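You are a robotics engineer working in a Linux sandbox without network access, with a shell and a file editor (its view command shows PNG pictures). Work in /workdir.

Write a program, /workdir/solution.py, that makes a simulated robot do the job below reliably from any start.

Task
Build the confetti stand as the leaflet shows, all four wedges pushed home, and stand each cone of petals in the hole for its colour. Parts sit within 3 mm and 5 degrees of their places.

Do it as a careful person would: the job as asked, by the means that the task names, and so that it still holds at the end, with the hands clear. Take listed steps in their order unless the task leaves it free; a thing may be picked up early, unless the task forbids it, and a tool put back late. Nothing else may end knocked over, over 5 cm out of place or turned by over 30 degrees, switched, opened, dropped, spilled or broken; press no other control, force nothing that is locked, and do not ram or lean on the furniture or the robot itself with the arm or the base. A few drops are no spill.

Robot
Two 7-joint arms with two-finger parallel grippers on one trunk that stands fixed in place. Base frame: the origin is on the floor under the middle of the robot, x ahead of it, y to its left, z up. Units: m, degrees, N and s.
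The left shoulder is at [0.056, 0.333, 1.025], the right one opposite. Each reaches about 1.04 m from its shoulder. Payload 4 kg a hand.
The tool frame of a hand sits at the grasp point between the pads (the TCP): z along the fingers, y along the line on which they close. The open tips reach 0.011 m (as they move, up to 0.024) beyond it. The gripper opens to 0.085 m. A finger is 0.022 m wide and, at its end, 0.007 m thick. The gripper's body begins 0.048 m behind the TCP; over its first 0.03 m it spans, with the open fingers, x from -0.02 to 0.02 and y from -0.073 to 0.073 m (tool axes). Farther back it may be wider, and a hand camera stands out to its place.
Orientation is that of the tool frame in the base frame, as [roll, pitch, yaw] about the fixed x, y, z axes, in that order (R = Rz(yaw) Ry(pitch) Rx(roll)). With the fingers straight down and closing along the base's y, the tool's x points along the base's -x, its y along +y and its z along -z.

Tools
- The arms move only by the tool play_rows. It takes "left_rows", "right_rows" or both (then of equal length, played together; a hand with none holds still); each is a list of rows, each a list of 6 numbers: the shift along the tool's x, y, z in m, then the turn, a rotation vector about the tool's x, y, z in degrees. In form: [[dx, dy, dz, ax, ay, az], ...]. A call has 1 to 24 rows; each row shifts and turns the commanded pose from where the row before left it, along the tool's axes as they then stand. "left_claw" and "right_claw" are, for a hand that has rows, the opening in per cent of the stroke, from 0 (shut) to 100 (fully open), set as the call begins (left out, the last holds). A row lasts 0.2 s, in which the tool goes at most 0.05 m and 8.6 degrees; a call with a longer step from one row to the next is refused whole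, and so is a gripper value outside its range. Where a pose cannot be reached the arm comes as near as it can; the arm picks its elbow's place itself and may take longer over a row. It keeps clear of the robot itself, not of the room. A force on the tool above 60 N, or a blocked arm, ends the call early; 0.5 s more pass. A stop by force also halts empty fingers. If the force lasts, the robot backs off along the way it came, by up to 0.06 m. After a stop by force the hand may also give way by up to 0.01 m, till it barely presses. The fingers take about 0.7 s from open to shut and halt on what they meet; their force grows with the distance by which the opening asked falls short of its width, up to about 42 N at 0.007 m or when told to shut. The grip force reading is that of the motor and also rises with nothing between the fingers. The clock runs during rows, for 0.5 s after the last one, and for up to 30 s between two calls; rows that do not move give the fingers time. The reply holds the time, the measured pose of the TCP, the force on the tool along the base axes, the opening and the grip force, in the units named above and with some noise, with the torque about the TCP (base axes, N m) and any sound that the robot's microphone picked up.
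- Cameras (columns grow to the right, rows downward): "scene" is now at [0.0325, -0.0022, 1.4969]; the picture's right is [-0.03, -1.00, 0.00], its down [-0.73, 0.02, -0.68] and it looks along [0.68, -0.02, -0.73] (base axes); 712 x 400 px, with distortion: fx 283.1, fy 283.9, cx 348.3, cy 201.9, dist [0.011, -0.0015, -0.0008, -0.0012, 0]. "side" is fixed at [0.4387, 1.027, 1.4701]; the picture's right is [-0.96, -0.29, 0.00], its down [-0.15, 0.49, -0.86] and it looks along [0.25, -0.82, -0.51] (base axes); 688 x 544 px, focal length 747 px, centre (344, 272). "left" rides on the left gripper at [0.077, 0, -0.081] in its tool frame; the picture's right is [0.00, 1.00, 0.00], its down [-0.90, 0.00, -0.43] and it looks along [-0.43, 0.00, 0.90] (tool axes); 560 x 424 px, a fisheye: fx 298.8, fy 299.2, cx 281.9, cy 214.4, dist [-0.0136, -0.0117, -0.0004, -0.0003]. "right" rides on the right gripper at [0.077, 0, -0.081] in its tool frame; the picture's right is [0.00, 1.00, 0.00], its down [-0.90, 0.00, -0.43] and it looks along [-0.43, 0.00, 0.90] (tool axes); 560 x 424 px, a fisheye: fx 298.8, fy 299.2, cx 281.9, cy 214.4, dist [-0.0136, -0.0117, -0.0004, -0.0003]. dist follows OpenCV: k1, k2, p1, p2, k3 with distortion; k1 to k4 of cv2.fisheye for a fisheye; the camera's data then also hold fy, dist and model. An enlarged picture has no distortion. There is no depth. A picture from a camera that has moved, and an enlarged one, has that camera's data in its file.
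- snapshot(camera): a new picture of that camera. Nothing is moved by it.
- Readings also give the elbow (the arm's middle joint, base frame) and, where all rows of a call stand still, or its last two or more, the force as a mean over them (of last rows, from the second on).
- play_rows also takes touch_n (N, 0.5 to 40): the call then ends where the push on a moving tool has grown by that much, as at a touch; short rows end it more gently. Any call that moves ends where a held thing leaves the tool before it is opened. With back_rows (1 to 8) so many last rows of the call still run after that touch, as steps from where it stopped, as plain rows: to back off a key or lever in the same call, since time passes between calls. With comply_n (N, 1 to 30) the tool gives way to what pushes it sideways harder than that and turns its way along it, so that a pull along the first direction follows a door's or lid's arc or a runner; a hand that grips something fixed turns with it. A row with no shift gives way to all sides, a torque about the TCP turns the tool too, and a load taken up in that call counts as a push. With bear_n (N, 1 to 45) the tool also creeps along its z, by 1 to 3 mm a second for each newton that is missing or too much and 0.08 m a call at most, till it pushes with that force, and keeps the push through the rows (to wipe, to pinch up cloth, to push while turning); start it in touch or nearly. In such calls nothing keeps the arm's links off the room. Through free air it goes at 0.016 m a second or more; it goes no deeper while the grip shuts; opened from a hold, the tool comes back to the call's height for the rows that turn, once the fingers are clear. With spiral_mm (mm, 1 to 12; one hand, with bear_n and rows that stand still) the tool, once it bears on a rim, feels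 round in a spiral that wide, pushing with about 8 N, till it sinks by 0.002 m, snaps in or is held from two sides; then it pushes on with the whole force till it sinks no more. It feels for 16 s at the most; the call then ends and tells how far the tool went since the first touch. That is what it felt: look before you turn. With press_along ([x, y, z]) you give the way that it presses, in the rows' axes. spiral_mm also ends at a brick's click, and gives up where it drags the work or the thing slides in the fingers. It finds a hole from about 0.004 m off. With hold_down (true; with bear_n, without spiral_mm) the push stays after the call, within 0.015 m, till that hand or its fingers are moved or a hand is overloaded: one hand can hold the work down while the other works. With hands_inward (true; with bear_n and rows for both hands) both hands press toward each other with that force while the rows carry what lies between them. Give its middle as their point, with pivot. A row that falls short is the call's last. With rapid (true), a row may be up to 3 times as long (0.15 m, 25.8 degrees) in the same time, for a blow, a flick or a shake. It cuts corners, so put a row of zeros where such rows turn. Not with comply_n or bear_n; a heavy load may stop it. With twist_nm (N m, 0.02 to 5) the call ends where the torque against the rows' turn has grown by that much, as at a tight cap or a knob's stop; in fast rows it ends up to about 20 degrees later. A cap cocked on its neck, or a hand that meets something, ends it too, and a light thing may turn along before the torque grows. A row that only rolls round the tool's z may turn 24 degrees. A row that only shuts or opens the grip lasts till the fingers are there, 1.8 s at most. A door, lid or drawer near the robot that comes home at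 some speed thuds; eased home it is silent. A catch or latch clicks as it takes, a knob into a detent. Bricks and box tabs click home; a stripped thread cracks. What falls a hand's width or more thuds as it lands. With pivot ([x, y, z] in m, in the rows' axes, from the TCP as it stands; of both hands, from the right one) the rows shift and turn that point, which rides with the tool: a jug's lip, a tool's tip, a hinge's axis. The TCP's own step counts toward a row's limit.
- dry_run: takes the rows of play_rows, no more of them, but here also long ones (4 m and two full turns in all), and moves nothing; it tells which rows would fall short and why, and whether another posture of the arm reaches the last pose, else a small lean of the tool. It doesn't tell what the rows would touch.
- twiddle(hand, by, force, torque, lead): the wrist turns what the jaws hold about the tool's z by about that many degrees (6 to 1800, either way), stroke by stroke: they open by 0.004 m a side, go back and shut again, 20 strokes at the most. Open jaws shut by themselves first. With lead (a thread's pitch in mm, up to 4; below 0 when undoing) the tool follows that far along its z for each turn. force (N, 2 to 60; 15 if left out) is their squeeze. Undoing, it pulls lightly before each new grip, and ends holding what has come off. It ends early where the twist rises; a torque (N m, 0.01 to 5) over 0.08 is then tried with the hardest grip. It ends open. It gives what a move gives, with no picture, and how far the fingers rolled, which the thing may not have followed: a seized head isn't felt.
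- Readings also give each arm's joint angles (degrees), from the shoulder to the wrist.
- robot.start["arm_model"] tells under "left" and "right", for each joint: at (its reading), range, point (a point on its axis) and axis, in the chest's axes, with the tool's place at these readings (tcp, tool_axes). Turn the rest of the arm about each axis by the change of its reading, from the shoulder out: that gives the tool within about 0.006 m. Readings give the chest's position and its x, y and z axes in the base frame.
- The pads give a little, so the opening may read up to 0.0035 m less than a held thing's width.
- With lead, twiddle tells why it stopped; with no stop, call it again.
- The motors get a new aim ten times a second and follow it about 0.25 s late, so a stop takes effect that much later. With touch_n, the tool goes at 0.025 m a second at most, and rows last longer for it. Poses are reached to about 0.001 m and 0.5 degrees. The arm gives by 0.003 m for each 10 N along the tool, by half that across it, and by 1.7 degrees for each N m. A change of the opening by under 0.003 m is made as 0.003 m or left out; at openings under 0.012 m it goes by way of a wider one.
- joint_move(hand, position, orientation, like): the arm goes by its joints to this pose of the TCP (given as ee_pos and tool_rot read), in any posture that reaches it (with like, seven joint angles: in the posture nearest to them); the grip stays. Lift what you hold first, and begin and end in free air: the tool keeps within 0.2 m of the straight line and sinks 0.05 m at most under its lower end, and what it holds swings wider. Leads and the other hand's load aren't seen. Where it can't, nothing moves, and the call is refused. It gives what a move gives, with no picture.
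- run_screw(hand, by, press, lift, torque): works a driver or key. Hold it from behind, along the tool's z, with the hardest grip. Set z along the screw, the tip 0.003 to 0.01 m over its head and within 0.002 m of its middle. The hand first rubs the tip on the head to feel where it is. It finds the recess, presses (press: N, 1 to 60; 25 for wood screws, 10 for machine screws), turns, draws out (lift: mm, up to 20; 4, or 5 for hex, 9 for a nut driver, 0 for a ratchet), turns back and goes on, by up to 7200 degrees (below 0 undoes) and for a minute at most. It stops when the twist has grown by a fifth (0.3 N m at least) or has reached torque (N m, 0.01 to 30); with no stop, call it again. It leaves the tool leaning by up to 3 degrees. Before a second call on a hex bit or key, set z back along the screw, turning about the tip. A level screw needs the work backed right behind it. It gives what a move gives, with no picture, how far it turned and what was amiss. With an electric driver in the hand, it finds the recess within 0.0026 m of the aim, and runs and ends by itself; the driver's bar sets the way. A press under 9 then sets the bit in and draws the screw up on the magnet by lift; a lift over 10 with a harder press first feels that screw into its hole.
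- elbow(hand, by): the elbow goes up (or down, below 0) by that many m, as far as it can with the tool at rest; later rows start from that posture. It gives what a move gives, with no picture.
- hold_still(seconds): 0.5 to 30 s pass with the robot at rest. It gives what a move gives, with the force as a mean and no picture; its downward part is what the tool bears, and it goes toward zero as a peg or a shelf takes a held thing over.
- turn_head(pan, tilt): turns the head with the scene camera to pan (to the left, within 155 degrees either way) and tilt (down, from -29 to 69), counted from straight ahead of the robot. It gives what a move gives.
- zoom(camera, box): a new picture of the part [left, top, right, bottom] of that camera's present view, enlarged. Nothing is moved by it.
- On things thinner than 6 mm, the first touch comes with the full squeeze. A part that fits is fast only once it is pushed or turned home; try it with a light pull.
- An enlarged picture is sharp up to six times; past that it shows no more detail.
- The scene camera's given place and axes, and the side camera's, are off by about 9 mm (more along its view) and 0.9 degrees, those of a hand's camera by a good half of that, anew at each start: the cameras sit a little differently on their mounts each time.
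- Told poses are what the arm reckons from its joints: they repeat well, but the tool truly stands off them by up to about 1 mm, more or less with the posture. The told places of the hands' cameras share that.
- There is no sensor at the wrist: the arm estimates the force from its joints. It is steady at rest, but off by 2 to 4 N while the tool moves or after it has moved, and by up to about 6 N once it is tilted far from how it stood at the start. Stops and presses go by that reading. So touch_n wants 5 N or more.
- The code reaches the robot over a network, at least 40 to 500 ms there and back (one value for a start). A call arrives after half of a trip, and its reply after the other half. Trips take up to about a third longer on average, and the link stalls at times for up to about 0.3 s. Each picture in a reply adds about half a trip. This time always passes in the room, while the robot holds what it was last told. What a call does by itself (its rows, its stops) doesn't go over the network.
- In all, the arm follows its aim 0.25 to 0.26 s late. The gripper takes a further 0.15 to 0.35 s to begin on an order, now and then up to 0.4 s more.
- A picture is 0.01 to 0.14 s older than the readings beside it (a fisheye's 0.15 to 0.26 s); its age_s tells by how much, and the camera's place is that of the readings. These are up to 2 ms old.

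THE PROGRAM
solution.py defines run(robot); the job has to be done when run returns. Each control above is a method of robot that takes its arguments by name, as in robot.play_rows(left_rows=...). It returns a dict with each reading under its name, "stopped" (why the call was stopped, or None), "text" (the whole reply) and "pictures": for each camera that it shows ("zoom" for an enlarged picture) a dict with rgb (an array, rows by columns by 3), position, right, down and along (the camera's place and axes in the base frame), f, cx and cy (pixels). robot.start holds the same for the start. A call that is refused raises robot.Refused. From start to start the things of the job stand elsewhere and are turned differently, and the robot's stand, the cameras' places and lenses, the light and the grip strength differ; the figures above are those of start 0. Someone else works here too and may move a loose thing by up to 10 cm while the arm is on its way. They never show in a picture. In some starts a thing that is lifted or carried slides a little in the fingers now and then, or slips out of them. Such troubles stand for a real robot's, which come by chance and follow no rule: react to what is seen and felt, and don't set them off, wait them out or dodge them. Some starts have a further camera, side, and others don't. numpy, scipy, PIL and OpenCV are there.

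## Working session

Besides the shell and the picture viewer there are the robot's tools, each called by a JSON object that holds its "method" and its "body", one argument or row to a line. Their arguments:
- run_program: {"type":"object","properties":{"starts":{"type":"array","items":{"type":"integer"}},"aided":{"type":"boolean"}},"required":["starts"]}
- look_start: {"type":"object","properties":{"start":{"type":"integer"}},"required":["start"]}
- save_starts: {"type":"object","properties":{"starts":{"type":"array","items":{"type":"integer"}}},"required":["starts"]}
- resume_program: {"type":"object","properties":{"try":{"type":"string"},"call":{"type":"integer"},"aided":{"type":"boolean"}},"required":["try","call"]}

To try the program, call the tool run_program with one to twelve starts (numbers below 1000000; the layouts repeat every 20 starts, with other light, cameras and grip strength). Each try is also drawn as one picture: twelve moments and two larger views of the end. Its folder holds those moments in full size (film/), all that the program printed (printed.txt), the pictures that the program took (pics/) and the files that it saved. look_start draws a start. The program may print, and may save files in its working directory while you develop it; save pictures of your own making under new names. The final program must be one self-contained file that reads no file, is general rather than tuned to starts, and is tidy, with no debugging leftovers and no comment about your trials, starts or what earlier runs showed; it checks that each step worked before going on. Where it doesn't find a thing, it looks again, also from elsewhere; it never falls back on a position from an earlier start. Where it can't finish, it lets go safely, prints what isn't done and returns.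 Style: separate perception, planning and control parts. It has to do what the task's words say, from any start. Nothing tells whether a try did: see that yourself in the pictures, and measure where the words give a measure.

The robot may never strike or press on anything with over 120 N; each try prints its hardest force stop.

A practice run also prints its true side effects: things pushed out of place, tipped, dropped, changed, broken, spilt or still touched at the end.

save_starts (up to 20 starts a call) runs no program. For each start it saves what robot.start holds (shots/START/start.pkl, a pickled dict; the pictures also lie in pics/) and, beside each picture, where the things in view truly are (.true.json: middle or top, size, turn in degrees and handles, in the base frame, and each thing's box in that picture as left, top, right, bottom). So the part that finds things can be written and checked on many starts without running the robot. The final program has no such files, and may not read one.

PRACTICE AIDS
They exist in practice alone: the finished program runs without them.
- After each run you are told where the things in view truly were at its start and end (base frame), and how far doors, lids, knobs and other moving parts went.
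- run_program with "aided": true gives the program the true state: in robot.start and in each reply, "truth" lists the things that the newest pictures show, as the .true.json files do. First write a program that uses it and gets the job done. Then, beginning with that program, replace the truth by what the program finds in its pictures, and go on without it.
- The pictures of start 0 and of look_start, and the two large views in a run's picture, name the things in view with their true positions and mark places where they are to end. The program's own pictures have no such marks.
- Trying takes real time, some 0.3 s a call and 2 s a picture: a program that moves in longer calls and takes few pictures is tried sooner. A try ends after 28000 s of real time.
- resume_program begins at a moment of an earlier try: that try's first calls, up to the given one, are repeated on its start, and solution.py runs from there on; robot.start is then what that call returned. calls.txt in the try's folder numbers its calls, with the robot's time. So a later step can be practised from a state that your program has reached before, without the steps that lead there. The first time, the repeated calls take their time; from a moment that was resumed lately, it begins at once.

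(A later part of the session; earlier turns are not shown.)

```bash
cd /workdir; ls; ls runs | tail -30; wc -l dev/p*.py; cat dev/build.sh
```

```text
dev
pics
runs
shots
solution.py
start0
009_start2
009_start3
010_start0
011_start0
012_start0
013_start0
014_start0
015_start0
016_start0
016_start5
017_start0
018_start0
019_start1
019_start2
019_start3
019_start4
020_start0
020_start2
020_start4
020_start5
020_start6
020_start7
020_start8
020_start9
021_start10
021_start11
021_start12
021_start13
021_start14
021_start15
   101 dev/p0_head.py
   312 dev/p1_solids.py
   243 dev/p2_perception.py
   180 dev/p2b_finding.py
   421 dev/p3_planning.py
   205 dev/p4_control.py
   250 dev/p5_bench.py
   465 dev/p6_job.py
  2177 total
#!/bin/bash
# build.sh final | build.sh [RESUME] [STOP] [experiment file]
cd /workdir/dev
if [ "$1" = final ]; then cat $(ls p[0-9]*_*.py | LC_ALL=C sort) > ../solution.py; exit; fi
{ cat $(ls p[0-9]*_*.py | LC_ALL=C sort); echo; echo "RESUME, STOP, VERBOSE, DUMP, EXPERIMENT = '$1', '$2', 1, ${DUMP:-0}, None"; cat dev_tail.py; [ -n "$3" ] && cat $3; } > ../solution.py
python3 -m pyflakes ../solution.py 2>/dev/null | head; python3 -c "import ast;ast.parse(open('../solution.py').read())"
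```

```bash
cd /workdir; cat dev/p0_head.py dev/p1_solids.py
```

```text
"""Builds the confetti stand from its leaflet and fills it with the cones of petals.

The file has five parts: geometry, models of the things, perception, planning and control,
followed by the steps of the job. Lengths are in metres unless a name or a comment says mm.
"""
import itertools

import cv2
import numpy as np
from scipy.spatial import ConvexHull
from scipy.spatial.distance import cdist
from scipy.spatial.transform import Rotation

MM = 0.001


# ======================================================================================
# Geometry
# ======================================================================================

def pose(rotation=None, position=(0, 0, 0)):
    T = np.eye(4)
    if rotation is not None:
        T[:3, :3] = rotation
    T[:3, 3] = position
    return T


def shift(x=0.0, y=0.0, z=0.0):
    return pose(None, (x, y, z))


def rot(vector):
    return cv2.Rodrigues(np.asarray(vector, float))[0]


def rotvec(rotation):
    return Rotation.from_matrix(rotation).as_rotvec()


def rot_x(degrees):
    return rot([np.radians(degrees), 0, 0])


def rot_y(degrees):
    return rot([0, np.radians(degrees), 0])


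def rot_z(degrees):
    return rot([0, 0, np.radians(degrees)])


def inverse(T):
    return np.linalg.inv(T)


def apply(T, points):
    return np.asarray(points, float) @ T[:3, :3].T + T[:3, 3]


def nudge(six):
    """The pose made of a shift and a rotation vector."""
    return pose(rot(six[3:]), six[:3])


def flat(x, y, z, yaw):
    return pose(rot_z(yaw), (x, y, z))


def yaw_of(T):
    return np.degrees(np.arctan2(T[1, 0], T[0, 0]))


def wrap(degrees):
    return (degrees + 180) % 360 - 180


def unit(v):
    return v / np.maximum(np.linalg.norm(v, axis=-1, keepdims=True), 1e-12)


def apart(A, B):
    """Distance and angle (degrees) between two poses."""
    return np.linalg.norm(A[:3, 3] - B[:3, 3]), np.degrees(np.linalg.norm(rotvec(A[:3, :3].T @ B[:3, :3])))


def blend(A, B, share):
    turn = rotvec(A[:3, :3].T @ B[:3, :3])
    return pose(A[:3, :3] @ rot(turn * share), A[:3, 3] + (B[:3, 3] - A[:3, 3]) * share)


def tipping(up):
    """The least turn that brings that axis of a body upright."""
    axis = np.cross(up, (0, 0, 1))
    return rot(unit(axis if np.linalg.norm(axis) > 1e-6 else np.array([0, 1.0, 0])) * np.arccos(np.clip(up[2], -1, 1)))


def pointing(yaw, lean, roll=0.0):
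    """Tool orientation: fingers down, leaning toward the heading yaw, camera on the upper side."""
    return rot_z(yaw) @ rot_y(-lean) @ np.diag([1.0, -1.0, -1.0]) @ rot_z(roll)



# ======================================================================================
# Models of the things
# ======================================================================================

class Plate:
    """A flat outline with holes (mm), drawn out between two levels along the third axis (by names, or as rows)."""

    def __init__(self, outline, levels, axes="xyz", holes=()):
        self.loops = [self._wound(outline, 1)] + [self._wound(hole, -1) for hole in holes]
        self.levels = np.array(levels) * MM
        self.frame = np.eye(3)[["xyz".index(axis) for axis in axes]] if isinstance(axes, str) else axes
        self.starts = np.vstack(self.loops)
        self.runs = np.vstack([np.roll(loop, -1, 0) - loop for loop in self.loops])
        self.corners = np.vstack([np.c_[self.loops[0], np.full(len(self.loops[0]), level)]
                                  for level in self.levels]) @ self.frame

    @staticmethod
    def _wound(points, sense):
        loop = np.array(points, float) * MM
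        area = np.sum(loop[:, 0] * np.roll(loop[:, 1], -1) - loop[:, 1] * np.roll(loop[:, 0], -1))
        return loop if area * sense > 0 else loop[::-1]

    def edges(self):
        """Yields each edge as its two ends and the normals of its two faces."""
        for loop in self.loops:
            ahead = np.roll(loop, -1, 0)
            runs = unit(ahead - loop)
            walls = np.c_[runs[:, 1], -runs[:, 0], np.zeros(len(loop))]
            for i in range(len(loop)):
                for level, cap in zip(self.levels, (-1.0, 1.0)):
                    yield np.array([[*loop[i], level], [*ahead[i], level], walls[i], [0, 0, cap]]) @ self.frame
                if walls[i] @ walls[i - 1] < 0.9:
                    yield np.array([[*loop[i], self.levels[0]], [*loop[i], self.levels[1]],
                                    walls[i], walls[i - 1]]) @ self.frame

    def hides(self, points, eye):
        """Whether the plate lies between each point and the eye."""
        points, eye = points @ self.frame.T, self.frame @ eye
        rays = eye - points
        depth = np.where(np.abs(rays[:, 2:]) < 1e-9, 1e-9, rays[:, 2:])
        cuts = np.clip(np.sort((self.levels - points[:, 2:]) / depth, axis=1), 0, 1)
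        near = points[:, :2] + cuts[:, :1] * rays[:, :2]
        far = points[:, :2] + cuts[:, 1:] * rays[:, :2]
        close = (cuts[:, 1] > cuts[:, 0]) & np.all(np.maximum(near, far) >= self.starts.min(0), 1) \
            & np.all(np.minimum(near, far) <= self.starts.max(0), 1)
        offset = self.starts - near[close, None]
        run = (far - near)[close, None] + 1e-9
        det = run[..., 0] * self.runs[:, 1] - run[..., 1] * self.runs[:, 0] + 1e-30
        on_ray = (offset[..., 0] * self.runs[:, 1] - offset[..., 1] * self.runs[:, 0]) / det
        on_edge = (offset[..., 0] * run[..., 1] - offset[..., 1] * run[..., 0]) / det
        crossed = (on_edge >= 0) & (on_edge < 1) & (on_ray > 0)
        hidden = np.zeros(len(points), bool)
        hidden[close] = (crossed & (on_ray < 1)).any(1) | (crossed.sum(1) % 2 == 1)
        return hidden


class Hull:
    """The convex body around some points (mm)."""

    def __init__(self, points):
        self.corners = np.array(points, float) * MM
        self.hull = ConvexHull(self.corners)
        self.planes = np.unique(self.hull.equations.round(9), axis=0)

    def edges(self):
        normals = self.hull.equations[:, :3]
        for i, neighbours in enumerate(self.hull.neighbors):
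            for k, j in enumerate(neighbours):
                if j > i and normals[i] @ normals[j] < 0.999:
                    yield np.vstack([self.corners[np.delete(self.hull.simplices[i], k)], normals[i], normals[j]])

    def hides(self, points, eye):
        outside = points @ self.planes[:, :3].T + self.planes[:, 3]
        rate = (eye - points) @ self.planes[:, :3].T + 1e-15
        cut = -outside / rate
        enters = np.where(rate < 0, cut, 0).max(1)
        leaves = np.where(rate > 0, cut, 1).min(1)
        return np.maximum(enters, 0) < np.minimum(leaves, 1)


class Shape:
    """A rigid body: solids with points along their edges to see it by, and blocks to keep clear of.

    A block is (x range, y range, z range, radius of its upright edges) in mm; left out, each solid gives one.
    """

    def __init__(self, solids, blocks=None, spacing=1.5, keep=None):
        self.solids = solids
        every = np.vstack([solid.corners for solid in solids])
        self.corners = np.array(list(itertools.product(*zip(every.min(0), every.max(0)))))
        self.middle = self.corners.mean(0)
        self.radius = np.linalg.norm(self.corners[0] - self.middle)
        samples = []
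        for start, end, face_a, face_b in itertools.chain(*(solid.edges() for solid in solids)):
            count = max(1, round(np.linalg.norm(end - start) / (spacing * MM)))
            samples += [[start + (end - start) * (i + 0.5) / count, unit(end - start), face_a, face_b]
                        for i in range(count)]
        samples = np.array(samples)
        if keep is not None:
            samples = samples[keep(*samples[:, 0].T / MM)]
        # Any leading share of the points is spread over the whole body, with more weight on the rarer directions.
        ways = np.argmax(np.abs(samples[:, 1]), 1)
        samples = samples[np.argsort(np.arange(len(samples)) * 0.618034 % 1 * np.sqrt(np.bincount(ways)[ways]))]
        self.points, self.tangents, self.face_a, self.face_b = samples.transpose(1, 0, 2)
        self.spacing = spacing * MM
        blocks = blocks or [(*zip(solid.corners.min(0) / MM, solid.corners.max(0) / MM), 0) for solid in solids]
        spans = np.array([block[:3] for block in blocks], float) * MM
        self.block_middles, self.block_halves = spans.mean(2), (spans[..., 1] - spans[..., 0]) / 2
        self.block_rounding = np.array([block[3] for block in blocks]) * MM

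    def hides(self, T, points, eye):
        """Whether the body, standing at T, lies between each point and the eye."""
        local = inverse(T)
        points, eye = apply(local, points), apply(local, eye)
        rays = unit(points - eye)
        near = np.linalg.norm(np.cross(rays, self.middle - eye), axis=1) < self.radius
        hidden = np.zeros(len(points), bool)
        if near.any():
            hidden[near] = np.any([solid.hides(points[near], eye) for solid in self.solids], axis=0)
        return hidden

    def resting(self, up):
        """The body's pose when it lies with that axis up, on the plane z = 0 and with its middle over the origin."""
        turn = tipping(unit(np.array(up, float)))
        lowest = min((solid.corners @ turn[2]).min() for solid in self.solids)
        return pose(turn, (*-(turn @ self.middle)[:2], -lowest))

    def skin(self):
        """Points spread over the body, for keeping it clear of others while it is carried."""
        return self.points[:max(40, int(len(self.points) * self.spacing / 0.012))]


class Thing:
    """A body somewhere in the room."""

    def __init__(self, name, shape, T):
        self.name, self.shape, self.T = name, shape, T
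        self.origin = None                           # where a hand last took it from
        self.lost_at = None                          # while it is lost: the spot to look around

    @property
    def middle(self):
        return apply(self.T, self.shape.middle)

    @property
    def corners(self):
        return apply(self.T, self.shape.corners)

    @property
    def up(self):
        """Which of its own axes points up."""
        k = np.argmax(np.abs(self.T[2, :3]))
        return tuple(int(np.sign(self.T[2, k]) * (i == k)) for i in range(3))

    @property
    def lost(self):
        return self.lost_at is not None


def distances(points, thing):
    """How far each point is from the blocks of a thing (below 0 inside); for far points, a bound from below."""
    shape = thing.shape
    local = apply(inverse(thing.T), points)
    found = np.linalg.norm(local - shape.middle, axis=1) - shape.radius
    near = found < 0.11
    beyond = np.abs(local[near, None] - shape.block_middles) - shape.block_halves
    sideways = beyond[..., :2] + shape.block_rounding[:, None]
    sideways = np.linalg.norm(np.maximum(sideways, 0), axis=2) + np.minimum(sideways.max(2), 0) - shape.block_rounding
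    both = np.stack([sideways, beyond[..., 2]], 2)
    found[near] = (np.linalg.norm(np.maximum(both, 0), axis=2) + np.minimum(both.max(2), 0)).min(1)
    return found


def box(x, y, z):
    return Hull(list(itertools.product(x, y, z)))


def rectangle(u, v, half_u, half_v):
    return [(u - half_u, v - half_v), (u + half_u, v - half_v), (u + half_u, v + half_v), (u - half_u, v + half_v)]


def circle(u, v, radius, count=32):
    angles = np.arange(count) * 2 * np.pi / count
    return list(zip(u + radius * np.cos(angles), v + radius * np.sin(angles)))


def bevelled(u, half, start, end, bevel, at_start):
    """A notch (bevelled where it starts) or a tab (bevelled where it ends) on an edge that runs along u."""
    way = np.sign(end - start)
    if at_start:
        flank = [(half + bevel[0], start), (half, start + way * bevel[1]), (half, end)]
    else:
        flank = [(half, start), (half, end - way * bevel[1]), (half - bevel[0], end)]
    return [(u - du, v) for du, v in flank] + [(u + du, v) for du, v in flank[::-1]]


# The kit, in mm. The stand's frame sits on top of the base: x to the back, y along the shelves.
TABLE = 0.74
SPAN = 135                                           # from the middle to each side
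TIERS = {"lower": (-34, 86), "upper": (31, 126)}     # a tab's x and the shoulder under it
SHELF_THICKNESS, TAB_HEIGHT, TENON_DEPTH = 9, 29, 14
RAIL_NOTCH, SIGN_NOTCH = (-78, 20), (78, 169.4)      # x and floor of the notches in a side
NOTCH_DEPTH, BOARD_NOTCH_DEPTH = 16, 10
HOLES = [96, 48, 0, -48, -96]                        # along a shelf, from left to right as the robot sees it
CONE_PROUD = 24.5                                    # a cone's rim over the board that holds it
TRAY_SPOTS = [(72 * i - 108, 72 * j) for i in range(3) for j in (1, 0, -1)] + [(108, 0)]


def make_side():
    (low_x, low_z), (up_x, up_z) = TIERS["lower"], TIERS["upper"]
    outline = [(-90, 0), (-90, 36), *bevelled(RAIL_NOTCH[0], 3, 36, RAIL_NOTCH[1], (2, 3), True), (-66, 36),
               (-66, low_z), *bevelled(low_x, 12, low_z, low_z + TAB_HEIGHT, (3, 3), False), (-0.8, low_z),
               (-0.8, up_z), *bevelled(up_x, 12, up_z, up_z + TAB_HEIGHT, (3, 3), False), (66.2, up_z),
               (66.2, 185), *bevelled(SIGN_NOTCH[0], 3, 185, SIGN_NOTCH[1], (2, 3), True), (90, 185),
               (90, 0), *bevelled(0, 40, 0, -TENON_DEPTH, (2, 2), False)[::-1]]
    holes = [rectangle(x, z + 13.7, 4.5, 5) for x, z in TIERS.values()]
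    steps = [((-90, 90), 36), ((-66, 90), low_z), ((-1, 90), up_z), ((66, 90), 185),
             *(((x - 12, x + 12), z + TAB_HEIGHT) for x, z in TIERS.values())]
    return Shape([Plate(outline, (-4.5, 4.5), "xzy", holes)], [(x, (-4.5, 4.5), (0, top), 0) for x, top in steps])


def make_board(height):
    notches = [point for y in (-SPAN, SPAN) for point in bevelled(y, 5, 0, BOARD_NOTCH_DEPTH, (2, 3), True)]
    return Shape([Plate([(-155, 0), *notches, (155, 0), (155, height), (-155, height)], (-2.5, 2.5), "yzx")])


BASE = Shape([Plate(rectangle(0, 0, 95, 170), (-22, 0), holes=[rectangle(0, y, 41, 5.4) for y in (-SPAN, SPAN)])])
SIDE = make_side()
RAIL, SIGN = make_board(30), make_board(52)
SHELF = Shape([Plate(rectangle(0, 0, 28, 170), (-SHELF_THICKNESS, 0),
                     holes=[circle(0, y, 16.5) for y in HOLES] + [rectangle(0, y, 12.7, 5.2) for y in (-SPAN, SPAN)])])
WEDGE = Shape([box((-7.7, 7.7), (-11.8, 0), (0, 14.6)),
               Hull([(x * sign, y, z) for x, y, *levels in ((4, 0, 0, 8.4), (4, 14, 0, 8), (2.6, 18.1, 1.2, 6.4))
                     for sign in (-1, 1) for z in levels])], spacing=0.5)
CONE = Shape([Hull([(*point, 0) for point in circle(0, 0, 20.8)] + [(*point, -110) for point in circle(0, 0, 1.5)])],
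             [((-r, r), (-r, r), z, r) for r, z in ((21, (-12, 0)), (19, (-40, -12)), (14, (-110, -40)))],
             spacing=1.4, keep=lambda x, y, z: z > -105)
RACK = Shape([box((-95, 95), (-50, 50), (0, 20))])
HOLDER = Shape([box((-40, 40), (-165, 165), (0, 14))])
CARRIER = Shape([box((-65, 65), (-150, 150), (0, 6)), *(box((-65, 65), (y - 6, y + 6), (6, 14)) for y in (-120, 120))])
TRAY = Shape([Plate(rectangle(0, 0, 138, 100.5), (86, 92)), box((-138, -132), (-100.5, 100.5), (0, 86)),
              box((132, 138), (-100.5, 100.5), (0, 86)), box((-138, 138), (-100.5, 100.5), (0, 5))],
             [((-138, 138), (-100.5, 100.5), (0, 92), 0)])

# The leaflet leans back on its foot. Its last panel shows the stand from above, here with the panel's middle and scale.
SHEET_AXES = np.array([[0, -1, 0], [0, 0, 1], [-1, 0, 0]]) @ rot_y(30).T
PLAN_MIDDLE, PLAN_SCALE = np.array([100.6, 45.2]), 0.361
LEAFLET = Shape([Plate(rectangle(0, 150, 210, 150), (-0.2, 0), SHEET_AXES,
                       [rectangle(*PLAN_MIDDLE, 170 * PLAN_SCALE, 95 * PLAN_SCALE),
                        *(rectangle(u, v, 49.8, 43) for u in (-151, -50.3, 50.3, 151) for v in (138.5, 226))])],
                [((25 * k, 165), (-210, 210), (-7, 44 * (k + 1)), 0) for k in range(6)], spacing=4)

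# How the kit is laid out: each carrier, its height over the table, its usual heading, and the parts on it.
KIT = {
    "carrier": (CARRIER, 0, 0, [("shelf", SHELF, shift(x * MM, 0, 0.023)) for x in (-43, 43)]),
    "base": (BASE, 0.022, 0, []),
    "rack": (RACK, 0, 0, [("side", SIDE, shift(0, y * MM, 0.020)) for y in (30, -30)]),
    "holder": (HOLDER, 0, -90, [("rail", RAIL, shift(-0.025, 0, 0.006)), ("sign", SIGN, shift(0.025, 0, 0.006))]),
    "tray": (TRAY, 0, 0, [("cone", CONE, shift(x * MM, y * MM, (92 + CONE_PROUD) * MM)) for x, y in TRAY_SPOTS]),
    "leaflet": (LEAFLET, 0.007, 0, []),
}


# The axes that may point up when a part has fallen: it lies, or leans on something.
UPRIGHT = (0, 0, 1)
RESTS = {
    "side": [(0, sign * across, up) for across, up in ((1, 0), (1, 0.3), (1, 0.8), (0.4, 1)) for sign in (1, -1)],
    "rail": [(1, 0, 0), (1, 0, 0.5), (1, 0, -0.5), (0.6, 0, 1)],
    "sign": [(1, 0, 0), (1, 0, 0.5), (1, 0, -0.5), (0.6, 0, 1)],
    "shelf": [UPRIGHT, (0.4, 0, 1)],
    "wedge": [UPRIGHT, (1, 0, 0), (-1, 0, 0), (0, 1, 0), (0, 0, -1)],
    "cone": [(1, 0, 0.175)],
}

# The turns in its own frame that leave a part as it is.
HALF_TURN = pose(rot_z(180))
SHELF_FLIP = pose(rot_y(180), (0, 0, -SHELF_THICKNESS * MM))
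SYMMETRIES = {
    "side": [np.eye(4)],
    "rail": [np.eye(4), HALF_TURN],
    "sign": [np.eye(4)],
    "shelf": [np.eye(4), HALF_TURN, SHELF_FLIP, SHELF_FLIP @ HALF_TURN],
    "cone": [pose(rot_z(angle)) for angle in range(0, 360, 15)],
}


def fingertip(gap):
    """How far the fingers reach beyond the TCP at that opening."""
    return np.sqrt(0.0575 ** 2 - (gap / 2 - 0.0057) ** 2) - 0.0335


def hand_spheres(gap):
    """The gripper at that opening as spheres (x, y, z, radius) in the tool frame."""
    half, tip = gap / MM / 2, fingertip(gap) / MM
    knuckle = np.array([half + 7.5, tip - 44])
    swing = np.arctan2(knuckle[1] + 77.5, knuckle[0] - 13.2) - np.arctan2(44, 37) - 0.12
    crank = np.array([30.6 + 31.7 * np.cos(swing), -83.5 + 31.7 * np.sin(swing)])
    heel = knuckle + (18, -6.5)
    links = [((half + 3.5, tip - 3.5), (half + 3.5, tip - 34), 3.5, (-7.5, 0, 7.5)),
             ((half + 8, tip - 13), (half + 8, tip - 36), 4, (-5, 5)),
             ((half + 10, tip - 40), heel, 7, (-7, 7)),
             (knuckle, (13.2, -77.5), 6.5, (-13, 0, 13)),
             (heel, crank, 7, (-7, 7)),
             (crank, (30.6, -83.5), 8, (-7, 7))]
    spheres = [(x, side * y, z, radius) for start, end, radius, across in links for x in across for side in (-1, 1)
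               for y, z in np.linspace(start, end, 1 + round(np.hypot(*np.subtract(end, start)) / (1.3 * radius)))]
    spheres += [(0, y, -68, 20) for y in (-20, 0, 20)] + [(0, 0, z, 44) for z in range(-108, -310, -25)]
    spheres += [(-44, y, z, 18) for y in (-6, 6) for z in (-90, -106)] + [(52, 0, -105, 12)]
    spheres += [(82, y, -97, 22) for y in (-8, 8)] + [(55, y, -149, 25) for y in (-25, 0, 25)]
    return np.array(spheres) * MM
```

```bash
cd /workdir; cat dev/p2_perception.py dev/p2b_finding.py
```

```text
# ======================================================================================
# Perception: pictures, and fitting models to their edges
# ======================================================================================

def camera_pose(picture):
    axes = np.array([picture[key] for key in ("right", "down", "along")]).T
    return pose(Rotation.from_matrix(axes).as_matrix(), picture["position"])


def sight_lengths(eye, rays, spheres):
    """How far each ray from the eye goes before one of the spheres blocks it."""
    middles = spheres[:, :3] - eye
    slack = np.sum(middles ** 2, 1) - (spheres[:, 3] + MM) ** 2
    along = rays @ middles[slack > 0].T
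    return np.where(along > np.sqrt(slack[slack > 0]), along, np.inf).min(1, initial=np.inf)


class View:
    """An enlarged picture, the place of its camera, and how far it sees past the robot."""
    CELL, BORDER, DIRECTIONS = 6, 5, 8

    def __init__(self, camera, picture, offset, mount, robot_spheres):
        self.camera, self.rgb = camera, picture["rgb"]
        self.told = camera_pose(picture)
        self.T = offset @ self.told @ mount
        self.f, self.centre = picture["f"], np.array([picture["cx"], picture["cy"]]) - 0.5
        self.size = np.array(self.rgb.shape[1::-1])
        cells = np.stack(np.meshgrid(*(np.arange(self.CELL / 2, n + self.CELL, self.CELL) for n in self.size)), -1)
        lengths = sight_lengths(self.T[:3, 3], self.rays(cells.reshape(-1, 2)), robot_spheres)
        self.sight = cv2.erode(lengths.reshape(cells.shape[:2]).astype(np.float32), np.ones((3, 3)))
        self.explained = np.zeros(self.rgb.shape[:2], np.uint8)
        self.cache = {}

    def rays(self, pixels):
        return unit(np.c_[(pixels - self.centre) / self.f, np.ones(len(pixels))]) @ self.T[:3, :3].T

    def project(self, points):
        local = apply(inverse(self.T), points)
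        return local[..., :2] / np.maximum(local[..., 2:], MM) * self.f + self.centre

    def range(self, points):
        return np.linalg.norm(points - self.T[:3, 3], axis=-1)

    def shows(self, points):
        """Whether each point is in the picture and not behind the robot."""
        pixels = self.project(points)
        inside = np.all((pixels > self.BORDER) & (pixels < self.size - 1 - self.BORDER), 1)
        cells = (np.clip(pixels, 0, self.size - 1) // self.CELL).astype(int)
        return inside & (self.range(points) < self.sight[cells[:, 1], cells[:, 0]])

    def sample(self, pixels, blur=1):
        """The colours at an array of rows of pixels."""
        if blur not in self.cache:
            self.cache[blur] = cv2.GaussianBlur(self.rgb.astype(np.float32), (0, 0), 0.7 * blur)
        return cv2.remap(self.cache[blur], pixels.astype(np.float32), None, cv2.INTER_LINEAR,
                         borderMode=cv2.BORDER_REPLICATE)

    def explain(self, things):
        """Keeps the edges of these things out of later searches."""
        for thing in things:
            radius = max(2, round(1.3 * MM * self.f / self.range(thing.middle)))
            for pixel in visible_edges(self, thing, things, 4000)[1].round().astype(int).tolist():
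                cv2.circle(self.explained, pixel, radius, 1, -1)
        self.cache = {}

    def nearness(self, tolerance):
        """By direction, row and column: the nearness to an edge that runs that way, less what chance gives."""
        if ("nearness", tolerance) not in self.cache:
            image = cv2.GaussianBlur(np.log(self.rgb.astype(np.float32) + 25), (0, 0), 1.0) * 1000
            dx, dy = cv2.Sobel(image, -1, 1, 0), cv2.Sobel(image, -1, 0, 1)
            strongest = np.argmax(dx ** 2 + dy ** 2, 2)[..., None]
            dx, dy = (np.take_along_axis(d, strongest, 2)[..., 0] for d in (dx, dy))
            floor = max(160.0, 2.5 * np.median(np.hypot(dx, dy)))
            edges = cv2.Canny(dx.astype(np.int16), dy.astype(np.int16), floor, 1.8 * floor, L2gradient=True) > 0
            edges &= self.explained == 0
            turns = np.arctan2(dx, -dy) / np.pi * self.DIRECTIONS
            maps = []
            for k in range(self.DIRECTIONS):
                alike = np.abs((turns - k + self.DIRECTIONS / 2) % self.DIRECTIONS - self.DIRECTIONS / 2) < 0.9
                distance = cv2.distanceTransform((~(edges & alike)).astype(np.uint8), cv2.DIST_L2, 3)
                near = np.exp(-0.5 * np.minimum(distance / tolerance, 10) ** 2)
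                maps.append(near - 0.8 * cv2.blur(near, (12 * tolerance,) * 2))
            self.cache["nearness", tolerance] = np.pad(maps, ((0, 0), (1, 1), (1, 1)))
        return self.cache["nearness", tolerance]

    def agreement(self, pixels, runs, tolerance):
        """For each row of pixels, the sum of their nearness to edges that run in the given directions."""
        ways = np.round(np.arctan2(runs[:, 1], runs[:, 0]) / np.pi * self.DIRECTIONS).astype(int) % self.DIRECTIONS
        pixels = np.clip(pixels + 1.5, 0, self.size + 1).astype(int)
        return self.nearness(tolerance)[ways, pixels[..., 1], pixels[..., 0]].sum(1)


def visible_edges(view, thing, scenery, limit):
    """Points on the thing's edges that the view should show (thing's frame), their pixels and their directions."""
    shape = thing.shape
    to_eye = unit(apply(inverse(thing.T), view.T[:3, 3]) - shape.points)
    a, b = np.sum(to_eye * shape.face_a, 1), np.sum(to_eye * shape.face_b, 1)
    sharp = np.sum(shape.face_a * shape.face_b, 1) < 0.9
    chosen = np.flatnonzero(np.where(sharp, np.maximum(a, b) > 0.05, a * b < 0))
    chosen = chosen[view.shows(apply(thing.T, shape.points[chosen]))][:limit]
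    lifted = apply(thing.T, shape.points[chosen] + unit(shape.face_a[chosen] + shape.face_b[chosen]) * 0.3 * MM)
    for other in scenery:
        if len(chosen):
            clear = ~other.shape.hides(other.T, lifted, view.T[:3, 3])
            chosen, lifted = chosen[clear], lifted[clear]
    points = shape.points[chosen]
    pixels = view.project(apply(thing.T, points))
    return points, pixels, unit(view.project(apply(thing.T, points + shape.tangents[chosen] * 0.1 * MM)) - pixels)


class Match:
    """The edges that a view shows within some reach of a thing's model, each as a plane through the camera."""

    def __init__(self, view, thing, scenery, reach):
        self.view, self.thing = view, thing
        self.points, pixels, runs = visible_edges(view, thing, scenery, 400)
        self.count = len(self.points)
        if not self.count:
            return
        self.pixel = np.median(view.range(apply(thing.T, self.points))) / view.f
        self.noise = np.hypot(0.3 * self.pixel, 0.12 * MM)
        width = max(reach / self.pixel, 2.5)
        stride = int(2 ** max(0, np.ceil(np.log2(width / 12))))
        steps = np.arange(-round(width / stride) - 2, round(width / stride) + 3) * stride
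        across = np.c_[-runs[:, 1], runs[:, 0]]
        lines = pixels[:, None] + steps[:, None] * across[:, None]
        profiles = np.mean([view.sample(lines + k * stride * runs[:, None], stride) for k in range(-2, 3)], 0)
        slopes = np.linalg.norm(profiles[:, 2:] - profiles[:, :-2], axis=2) \
            / (np.linalg.norm(profiles.mean(1), axis=1, keepdims=True) + 40)
        inner = slopes[:, 1:-1]
        peaks = np.where((inner >= slopes[:, :-2]) & (inner >= slopes[:, 2:]), inner, 0)
        best = np.argmax(np.sqrt(peaks) * np.exp(-0.5 * (steps[2:-2] / (0.7 * width)) ** 2), 1)
        before, at, after = (slopes[np.arange(self.count), best + k] for k in range(3))
        fine = np.clip(0.5 * (before - after) / np.minimum(before - 2 * at + after, -1e-9), -1, 1)
        found = pixels + (steps[2:-2][best] + fine * stride)[:, None] * across
        self.planes = unit(np.c_[across, -np.sum(across * (found - view.centre), 1) / view.f])
        self.strength = np.clip((peaks[np.arange(self.count), best] - 0.015) / 0.045, 0, 1)

    def misses(self):
        return np.sum(apply(inverse(self.view.T) @ self.thing.T, self.points) * self.planes, 1)

    def hits(self):
        return np.sum(np.minimum(2 * self.strength, 1) * (np.abs(self.misses()) < 2.5 * self.noise))


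class Freedom:
    """A way in which things or views may move together in a fit.

    The spread is what is expected along and about the axes of the frame (mm and degrees; 0 locks an axis).
    The frame is anything with a pose T; left out, each item moves in its own.
    """

    def __init__(self, items, spread, frame=None):
        self.items, self.frame, self.moved = list(items), frame, np.eye(4)
        self.expect(spread)

    def expect(self, spread):
        self.spread = np.r_[np.array(spread[:3]) * MM, np.radians(spread[3:])]

    def used(self):
        """How far it has moved, counted in spreads."""
        return np.r_[self.moved[:3, 3], rotvec(self.moved[:3, :3])] / np.where(self.spread > 0, self.spread, np.inf)

    def slopes(self, match):
        """How the misses of a match change with each of the six axes."""
        slopes = np.zeros((match.count, 6))
        for item, sign in ((match.thing, 1), (match.view, -1)):
            if item in self.items:
                to_frame = inverse((self.frame or item).T)
                normals = match.planes @ (to_frame @ match.view.T)[:3, :3].T
                slopes += sign * np.c_[normals, np.cross(apply(to_frame @ match.thing.T, match.points), normals)]
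        return slopes * self.spread

    def move(self, change):
        self.moved = self.moved @ change
        for item, frame in [(item, (self.frame or item).T) for item in self.items]:
            item.T = frame @ change @ inverse(frame) @ item.T


def adjust(views, things, freedoms, scenery, reaches=(4, 2.5, 1.5, 0.8), given=()):
    """Moves the freedoms till the things' edges lie on those in the views, looking ever less far (mm) for them.

    Given matches are used in all rounds.
    Returns for each thing the share of its edge points that lie on an edge, and how many are in sight.
    """
    scenery = list(dict.fromkeys([*things, *scenery]))
    matches = []
    for reach in reaches:
        matches = given or [Match(view, thing, scenery, reach * MM) for view in views for thing in things]
        matches = [match for match in matches if match.count]
        for _ in range(3 if freedoms else 0):
            curvature = np.eye(6 * len(freedoms))
            pull = -np.concatenate([freedom.used() for freedom in freedoms])
            for match in matches:
                misses = match.misses()
                slopes = np.hstack([freedom.slopes(match) for freedom in freedoms])
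                trust = 1 / (1 + (misses / max(0.5 * reach * MM, 2.5 * match.noise)) ** 2) ** 2
                weights = match.strength * trust * min(0.3, 40 / match.count) / max(match.noise, 0.2 * reach * MM) ** 2
                curvature += slopes.T @ (slopes * weights[:, None])
                pull -= slopes.T @ (weights * misses)
            for freedom, step in zip(freedoms, np.linalg.solve(curvature, pull).reshape(-1, 6)):
                freedom.move(nudge(step * freedom.spread))
    counts = {thing: sum(match.count for match in matches if match.thing is thing) for thing in things}
    return {thing: (sum(match.hits() for match in matches if match.thing is thing) / max(count, 1), count)
            for thing, count in counts.items()}


def search(views, things, frame, span, turn, tolerance, scenery=()):
    """Tries the things all over the xy plane of a frame and turned about its z, as far as span (m) and turn (degrees).

    Returns the best moves with their scores, the best first.
    """
    line = np.linspace(-span, span, 2 * round(span / tolerance) + 1)
    offsets = np.array([(x, y, 0) for x in line for y in line]) @ frame[:3, :3].T
    radius = max(np.linalg.norm(thing.corners - frame[:3, 3], axis=1).max() for thing in things)
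    found = []
    for angle in np.linspace(-turn, turn, 2 * round(np.radians(turn) * radius / (1.6 * tolerance)) + 1):
        move = frame @ pose(rot_z(angle)) @ inverse(frame)
        turned = [Thing(thing.name, thing.shape, move @ thing.T) for thing in things]
        total, count = np.zeros(len(offsets)), 0
        for view in views:
            blur = max(1, round(0.7 * tolerance * view.f / view.range(frame[:3, 3])))
            for thing in turned:
                points, _, runs = visible_edges(view, thing, [*turned, *scenery], max(30, 240 // len(things)))
                total += view.agreement(view.project(apply(thing.T, points) + offsets[:, None]), runs, blur)
                count += len(points)
        best = np.argmax(total)
        found.append((total[best] / (count + 20), pose(None, offsets[best]) @ move))
    return sorted(found, key=lambda entry: -entry[0])


def matches_alone(view, things, scenery, span):
    """The matches of things that stand together, found as if only this view counted and might be off by span."""
    told, seen = view.T, [apply(thing.T, visible_edges(view, thing, scenery, 100)[0]) for thing in things]
    if span and sum(map(len, seen)) > 20:
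        frame = Thing("frame", None, pose(view.T[:3, :3], np.vstack(seen).mean(0)))
        view.T = inverse(search([view], things, frame.T, span, 0, 0.001, scenery)[0][1]) @ view.T
        adjust([view], things, [Freedom([view], (2, 2, 2, 0.5, 0.5, 0.5), frame)], scenery, (2, 1.2))
    matches = [Match(view, thing, scenery, (1.0 if span else 2.0) * MM) for thing in things]
    view.T = told
    return matches


# ======================================================================================
# Perception: finding the things
# ======================================================================================

ON_TABLE = (20, 20, 0, 0, 0, 8)                      # spreads for Freedom
ANYHOW = (20, 20, 20, 15, 15, 15)
ARM_ERROR = (0.6, 0.6, 0.6, 0.07, 0.07, 0.07)
TABLE_AREA = np.array(list(itertools.product((0.47, 1.0), (-0.6, 0.6), (TABLE, TABLE + 0.12))))
TABLE_SPOTS = [(x, y) for x in (0.64, 0.94) for y in (-0.45, -0.15, 0.15, 0.45)]


def move_all(things, move):
    for thing in things:
        thing.T = move @ thing.T


def overall(support):
    """The share of all edge points in sight that lie on an edge."""
    return sum(share * count for share, count in support.values()) / (sum(count for _, count in support.values()) + 20)


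def sliding(things, spread):
    """The freedom of things that stand together to move about the middle of the first, in level axes."""
    frame = Thing("frame", None, shift(*things[0].middle))
    return Freedom([frame, *things], spread, frame)


def locate(views, things, spots, span, turn, tolerance, scenery=(), spread=ON_TABLE):
    """Moves things that stand together to where the views show them, if the first is within span of one of the spots.

    Returns the share of their edges that the views bear out there.
    """
    frames, middle, found = [thing.T for thing in things], things[0].middle, []

    def put(move):
        for thing, T in zip(things, frames):
            thing.T = move @ T

    for spot in spots:
        to_spot = shift(*(np.asarray(spot)[:2] - middle[:2]))
        put(to_spot)
        centre = shift(*things[0].middle)
        found += [(score, move @ to_spot) for score, move in search(views, things, centre, span, turn, tolerance, scenery)]
    tried = []
    for _, move in sorted(found, key=lambda entry: -entry[0]):
        gaps = [apart(move @ frames[0], other @ frames[0]) for _, other in tried]
        if len(tried) < 4 and all(distance > 2.5 * tolerance or angle > 25 for distance, angle in gaps):
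            put(move)
            centre, size = shift(*things[0].middle), things[0].shape.radius
            move_all(things, search(views, things, centre, 2.1 * tolerance, np.degrees(1.6 * tolerance / size),
                                    0.3 * tolerance, scenery)[0][1])
            support = adjust(views, things, [sliding(things, spread)], scenery,
                             np.array([0.6, 0.4, 0.25, 0.15]) * tolerance / MM)
            tried.append((overall(support), things[0].T @ inverse(frames[0])))
    share, move = max(tried, key=lambda entry: entry[0])
    put(move)
    return share


def calibrate(views, groups, scenery):
    """Finds how each camera sits on its mount from views of the same groups of things, which it places as well.

    The first group serves as the landmark. Returns the mounts and the share of edges of the group that fits worst.
    """
    things, landmark = [thing for group in groups for thing in group], groups[0]
    for view in views:
        view.T = view.told
    stations = [Freedom([view], (15, 15, 15, 1.2, 1.2, 1.2)) for view in views]
    for view, station in zip(views, stations):
        for span, turn, tolerance in ((0.042, 3, 0.006), (0.008, 1.5, 0.002)):
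            move = search([view], landmark, shift(*landmark[0].T[:3, 3]), span, turn, tolerance, scenery)[0][1]
            station.move(inverse(view.T) @ inverse(move) @ view.T)
        adjust([view], landmark, [station], scenery, (7, 5, 3.5, 2.5, 1.5))
    for group in groups[1:]:
        locate(views, group, [group[0].middle], 0.04, 3, 0.006, scenery=[t for t in scenery if t not in group])
    adjust(views, things, [*stations, *(Freedom(group, (5, 5, 0, 0, 0, 1), group[0]) for group in groups[1:])],
           scenery, (5, 3.5, 2.5, 1.5))
    for view, station in zip(views, stations):
        station.expect(np.array(ARM_ERROR) / (20 if view.camera == "scene" else 1))
    mounts = {view.camera: np.eye(4) for view in views}
    for _ in range(2):
        cameras = {camera: Freedom([view for view in views if view.camera == camera], (10, 10, 10, 1, 1, 1))
                   for camera in mounts}
        places = [Freedom(group, (30, 30, 0, 0, 0, 3), group[0]) for group in groups]
        play = [Freedom([thing], (0.4, 0.4, 0.1, 0, 0, 0.15)) for group in groups for thing in group[1:]]
        support = adjust(views, things, [*cameras.values(), *stations, *places, *play], scenery, (2.5, 1.5, 0.8))
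        mounts = {camera: mounts[camera] @ freedom.moved for camera, freedom in cameras.items()}
        for view in views:
            view.T = view.told @ mounts[view.camera]
        stations = [Freedom([view], ARM_ERROR) for view in views if view.camera != "scene"]
    return mounts, min(overall({thing: support[thing] for thing in group}) for group in groups)


def locate_fallen(views, thing, starts, spot, span, turn, tolerance, scenery, spread):
    """Like locate for one thing that may lie in any of the ways that the starting poses give."""
    tried = []
    for thing.T in starts:
        locate(views, [thing], [spot], span, turn, tolerance, scenery, spread)
        support = adjust(views, [thing], [sliding([thing], spread)], scenery, (1.5 * tolerance / MM, 2.5, 1.5, 0.8))
        skin = apply(thing.T, thing.shape.skin())
        inside = max(np.mean(distances(skin, other) < MM) for other in scenery if other.name in RESTS)
        tried.append((overall(support) * (inside < 0.4 and skin[:, 2].min() > TABLE - 0.003), thing.T))
    share, thing.T = max(tried, key=lambda entry: entry[0])
    return share


def wedge_spots(view, scenery):
    """Where the view shows red-brown patches of a wedge's size, the likeliest first, each on the top that bears it."""
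    colours = np.log(cv2.GaussianBlur(view.rgb.astype(np.float32), (0, 0), 0.8) + 12)
    redness = colours @ np.float32((1, -1.5, 0.5))
    table, known = np.zeros((2, *redness.shape), np.uint8)
    cv2.fillConvexPoly(table, cv2.convexHull(view.project(TABLE_AREA).round().astype(np.int32)), 1)
    for thing in scenery:
        if thing.name in ("wedge", "cone", "leaflet"):
            cv2.fillConvexPoly(known, cv2.convexHull(view.project(thing.corners).round().astype(np.int32)), 1)
    patches = (redness > np.median(redness[table > 0]) + 0.17) & (table > known)
    _, _, sizes, middles = cv2.connectedComponentsWithStats(cv2.morphologyEx(patches.astype(np.uint8), cv2.MORPH_OPEN,
                                                                             np.ones((2, 2))))
    found, eye = [], view.T[:3, 3]
    for area, ray in zip(sizes[1:, cv2.CC_STAT_AREA], view.rays(middles[1:])):
        heights = np.arange(TABLE + 0.15, TABLE, -MM)
        points = eye + ray * ((heights + 0.007 - eye[2]) / min(ray[2], -0.1))[:, None]
        below = np.min([distances(points - (0, 0, 0.0075), thing) for thing in scenery], 0) < 0
        spot = points[np.argmax(below) if below.any() else -1]
        oddness = abs(np.log(area * (view.range(spot) / view.f / MM) ** 2 / 400))
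        if oddness < 1.6 and view.shows(spot[None])[0]:
            found.append((oddness, spot))
    return [spot for _, spot in sorted(found, key=lambda entry: entry[0])]


def face_sign(views, sign, scenery):
    """Turns the sign's model so that its front is the lettered face. Returns whether a view showed a face well."""
    for view in views:
        facing = unit(apply(inverse(sign.T), view.T[:3, 3]) - SIGN.middle)[0]
        line = apply(sign.T, [np.array([3 * np.sign(facing), y, z]) * MM for z in (24, 30) for y in range(-96, 96, 2)])
        seen = view.shows(line) & ~np.any([thing.shape.hides(thing.T, line, view.T[:3, 3]) for thing in scenery], 0)
        seen = seen[1:] & seen[:-1]
        if abs(facing) > 0.2 and seen.sum() > 80:
            jumps = np.abs(np.diff(np.log(view.sample(view.project(line)[None])[0].sum(1) + 30)))[seen]
            if (np.mean(jumps > 0.15) > 0.1) != (facing < 0):
                sign.T = sign.T @ HALF_TURN
            return True
    return False


def mean_colour(view, T, radius, scenery):
    """The colour of a disc in the xy plane of T, or None where the view doesn't show it."""
    disc = apply(T, [(*point, 0) for share in (0.3, 0.65, 1) for point in circle(0, 0, radius * share, 16)])
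    if not view.shows(disc).all() or any(thing.shape.hides(thing.T, disc, view.T[:3, 3]).any() for thing in scenery):
        return None
    return view.sample(view.project(disc)[None])[0].mean(0)


def sort_colours(colours):
    """Names each colour red, pink or white by how pale it is among the others; None if they don't fall into three."""
    if any(colour is None for colour in colours):
        return None
    paleness = np.array([colour[1] / colour[0] for colour in colours])
    ordered = np.sort(paleness)
    gaps = np.diff(ordered)
    widest = np.argsort(-gaps)
    if gaps[widest[1]] < 1.5 * gaps[widest[2]]:
        return None
    return [("red", "pink", "white")[np.sum(value > ordered[widest[:2]])] for value in paleness]


def read_leaflet(view, leaflet, scenery):
    """The colour that the leaflet's view from above gives for each hole, by (tier, y)."""
    holes = [(tier, y) for tier in TIERS for y in HOLES]
    spots = [np.r_[PLAN_MIDDLE + PLAN_SCALE * np.array([-y, TIERS[tier][0]]), 1] * MM for tier, y in holes]
    names = sort_colours([mean_colour(view, leaflet.T @ pose(SHEET_AXES.T) @ shift(*spot), 0.005, scenery)
                          for spot in spots])
    return names and dict(zip(holes, names))


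def read_cones(view, cones):
    names = sort_colours([mean_colour(view, cone.T, 0.012, []) for cone in cones])
    return names and dict(zip(cones, names))
```

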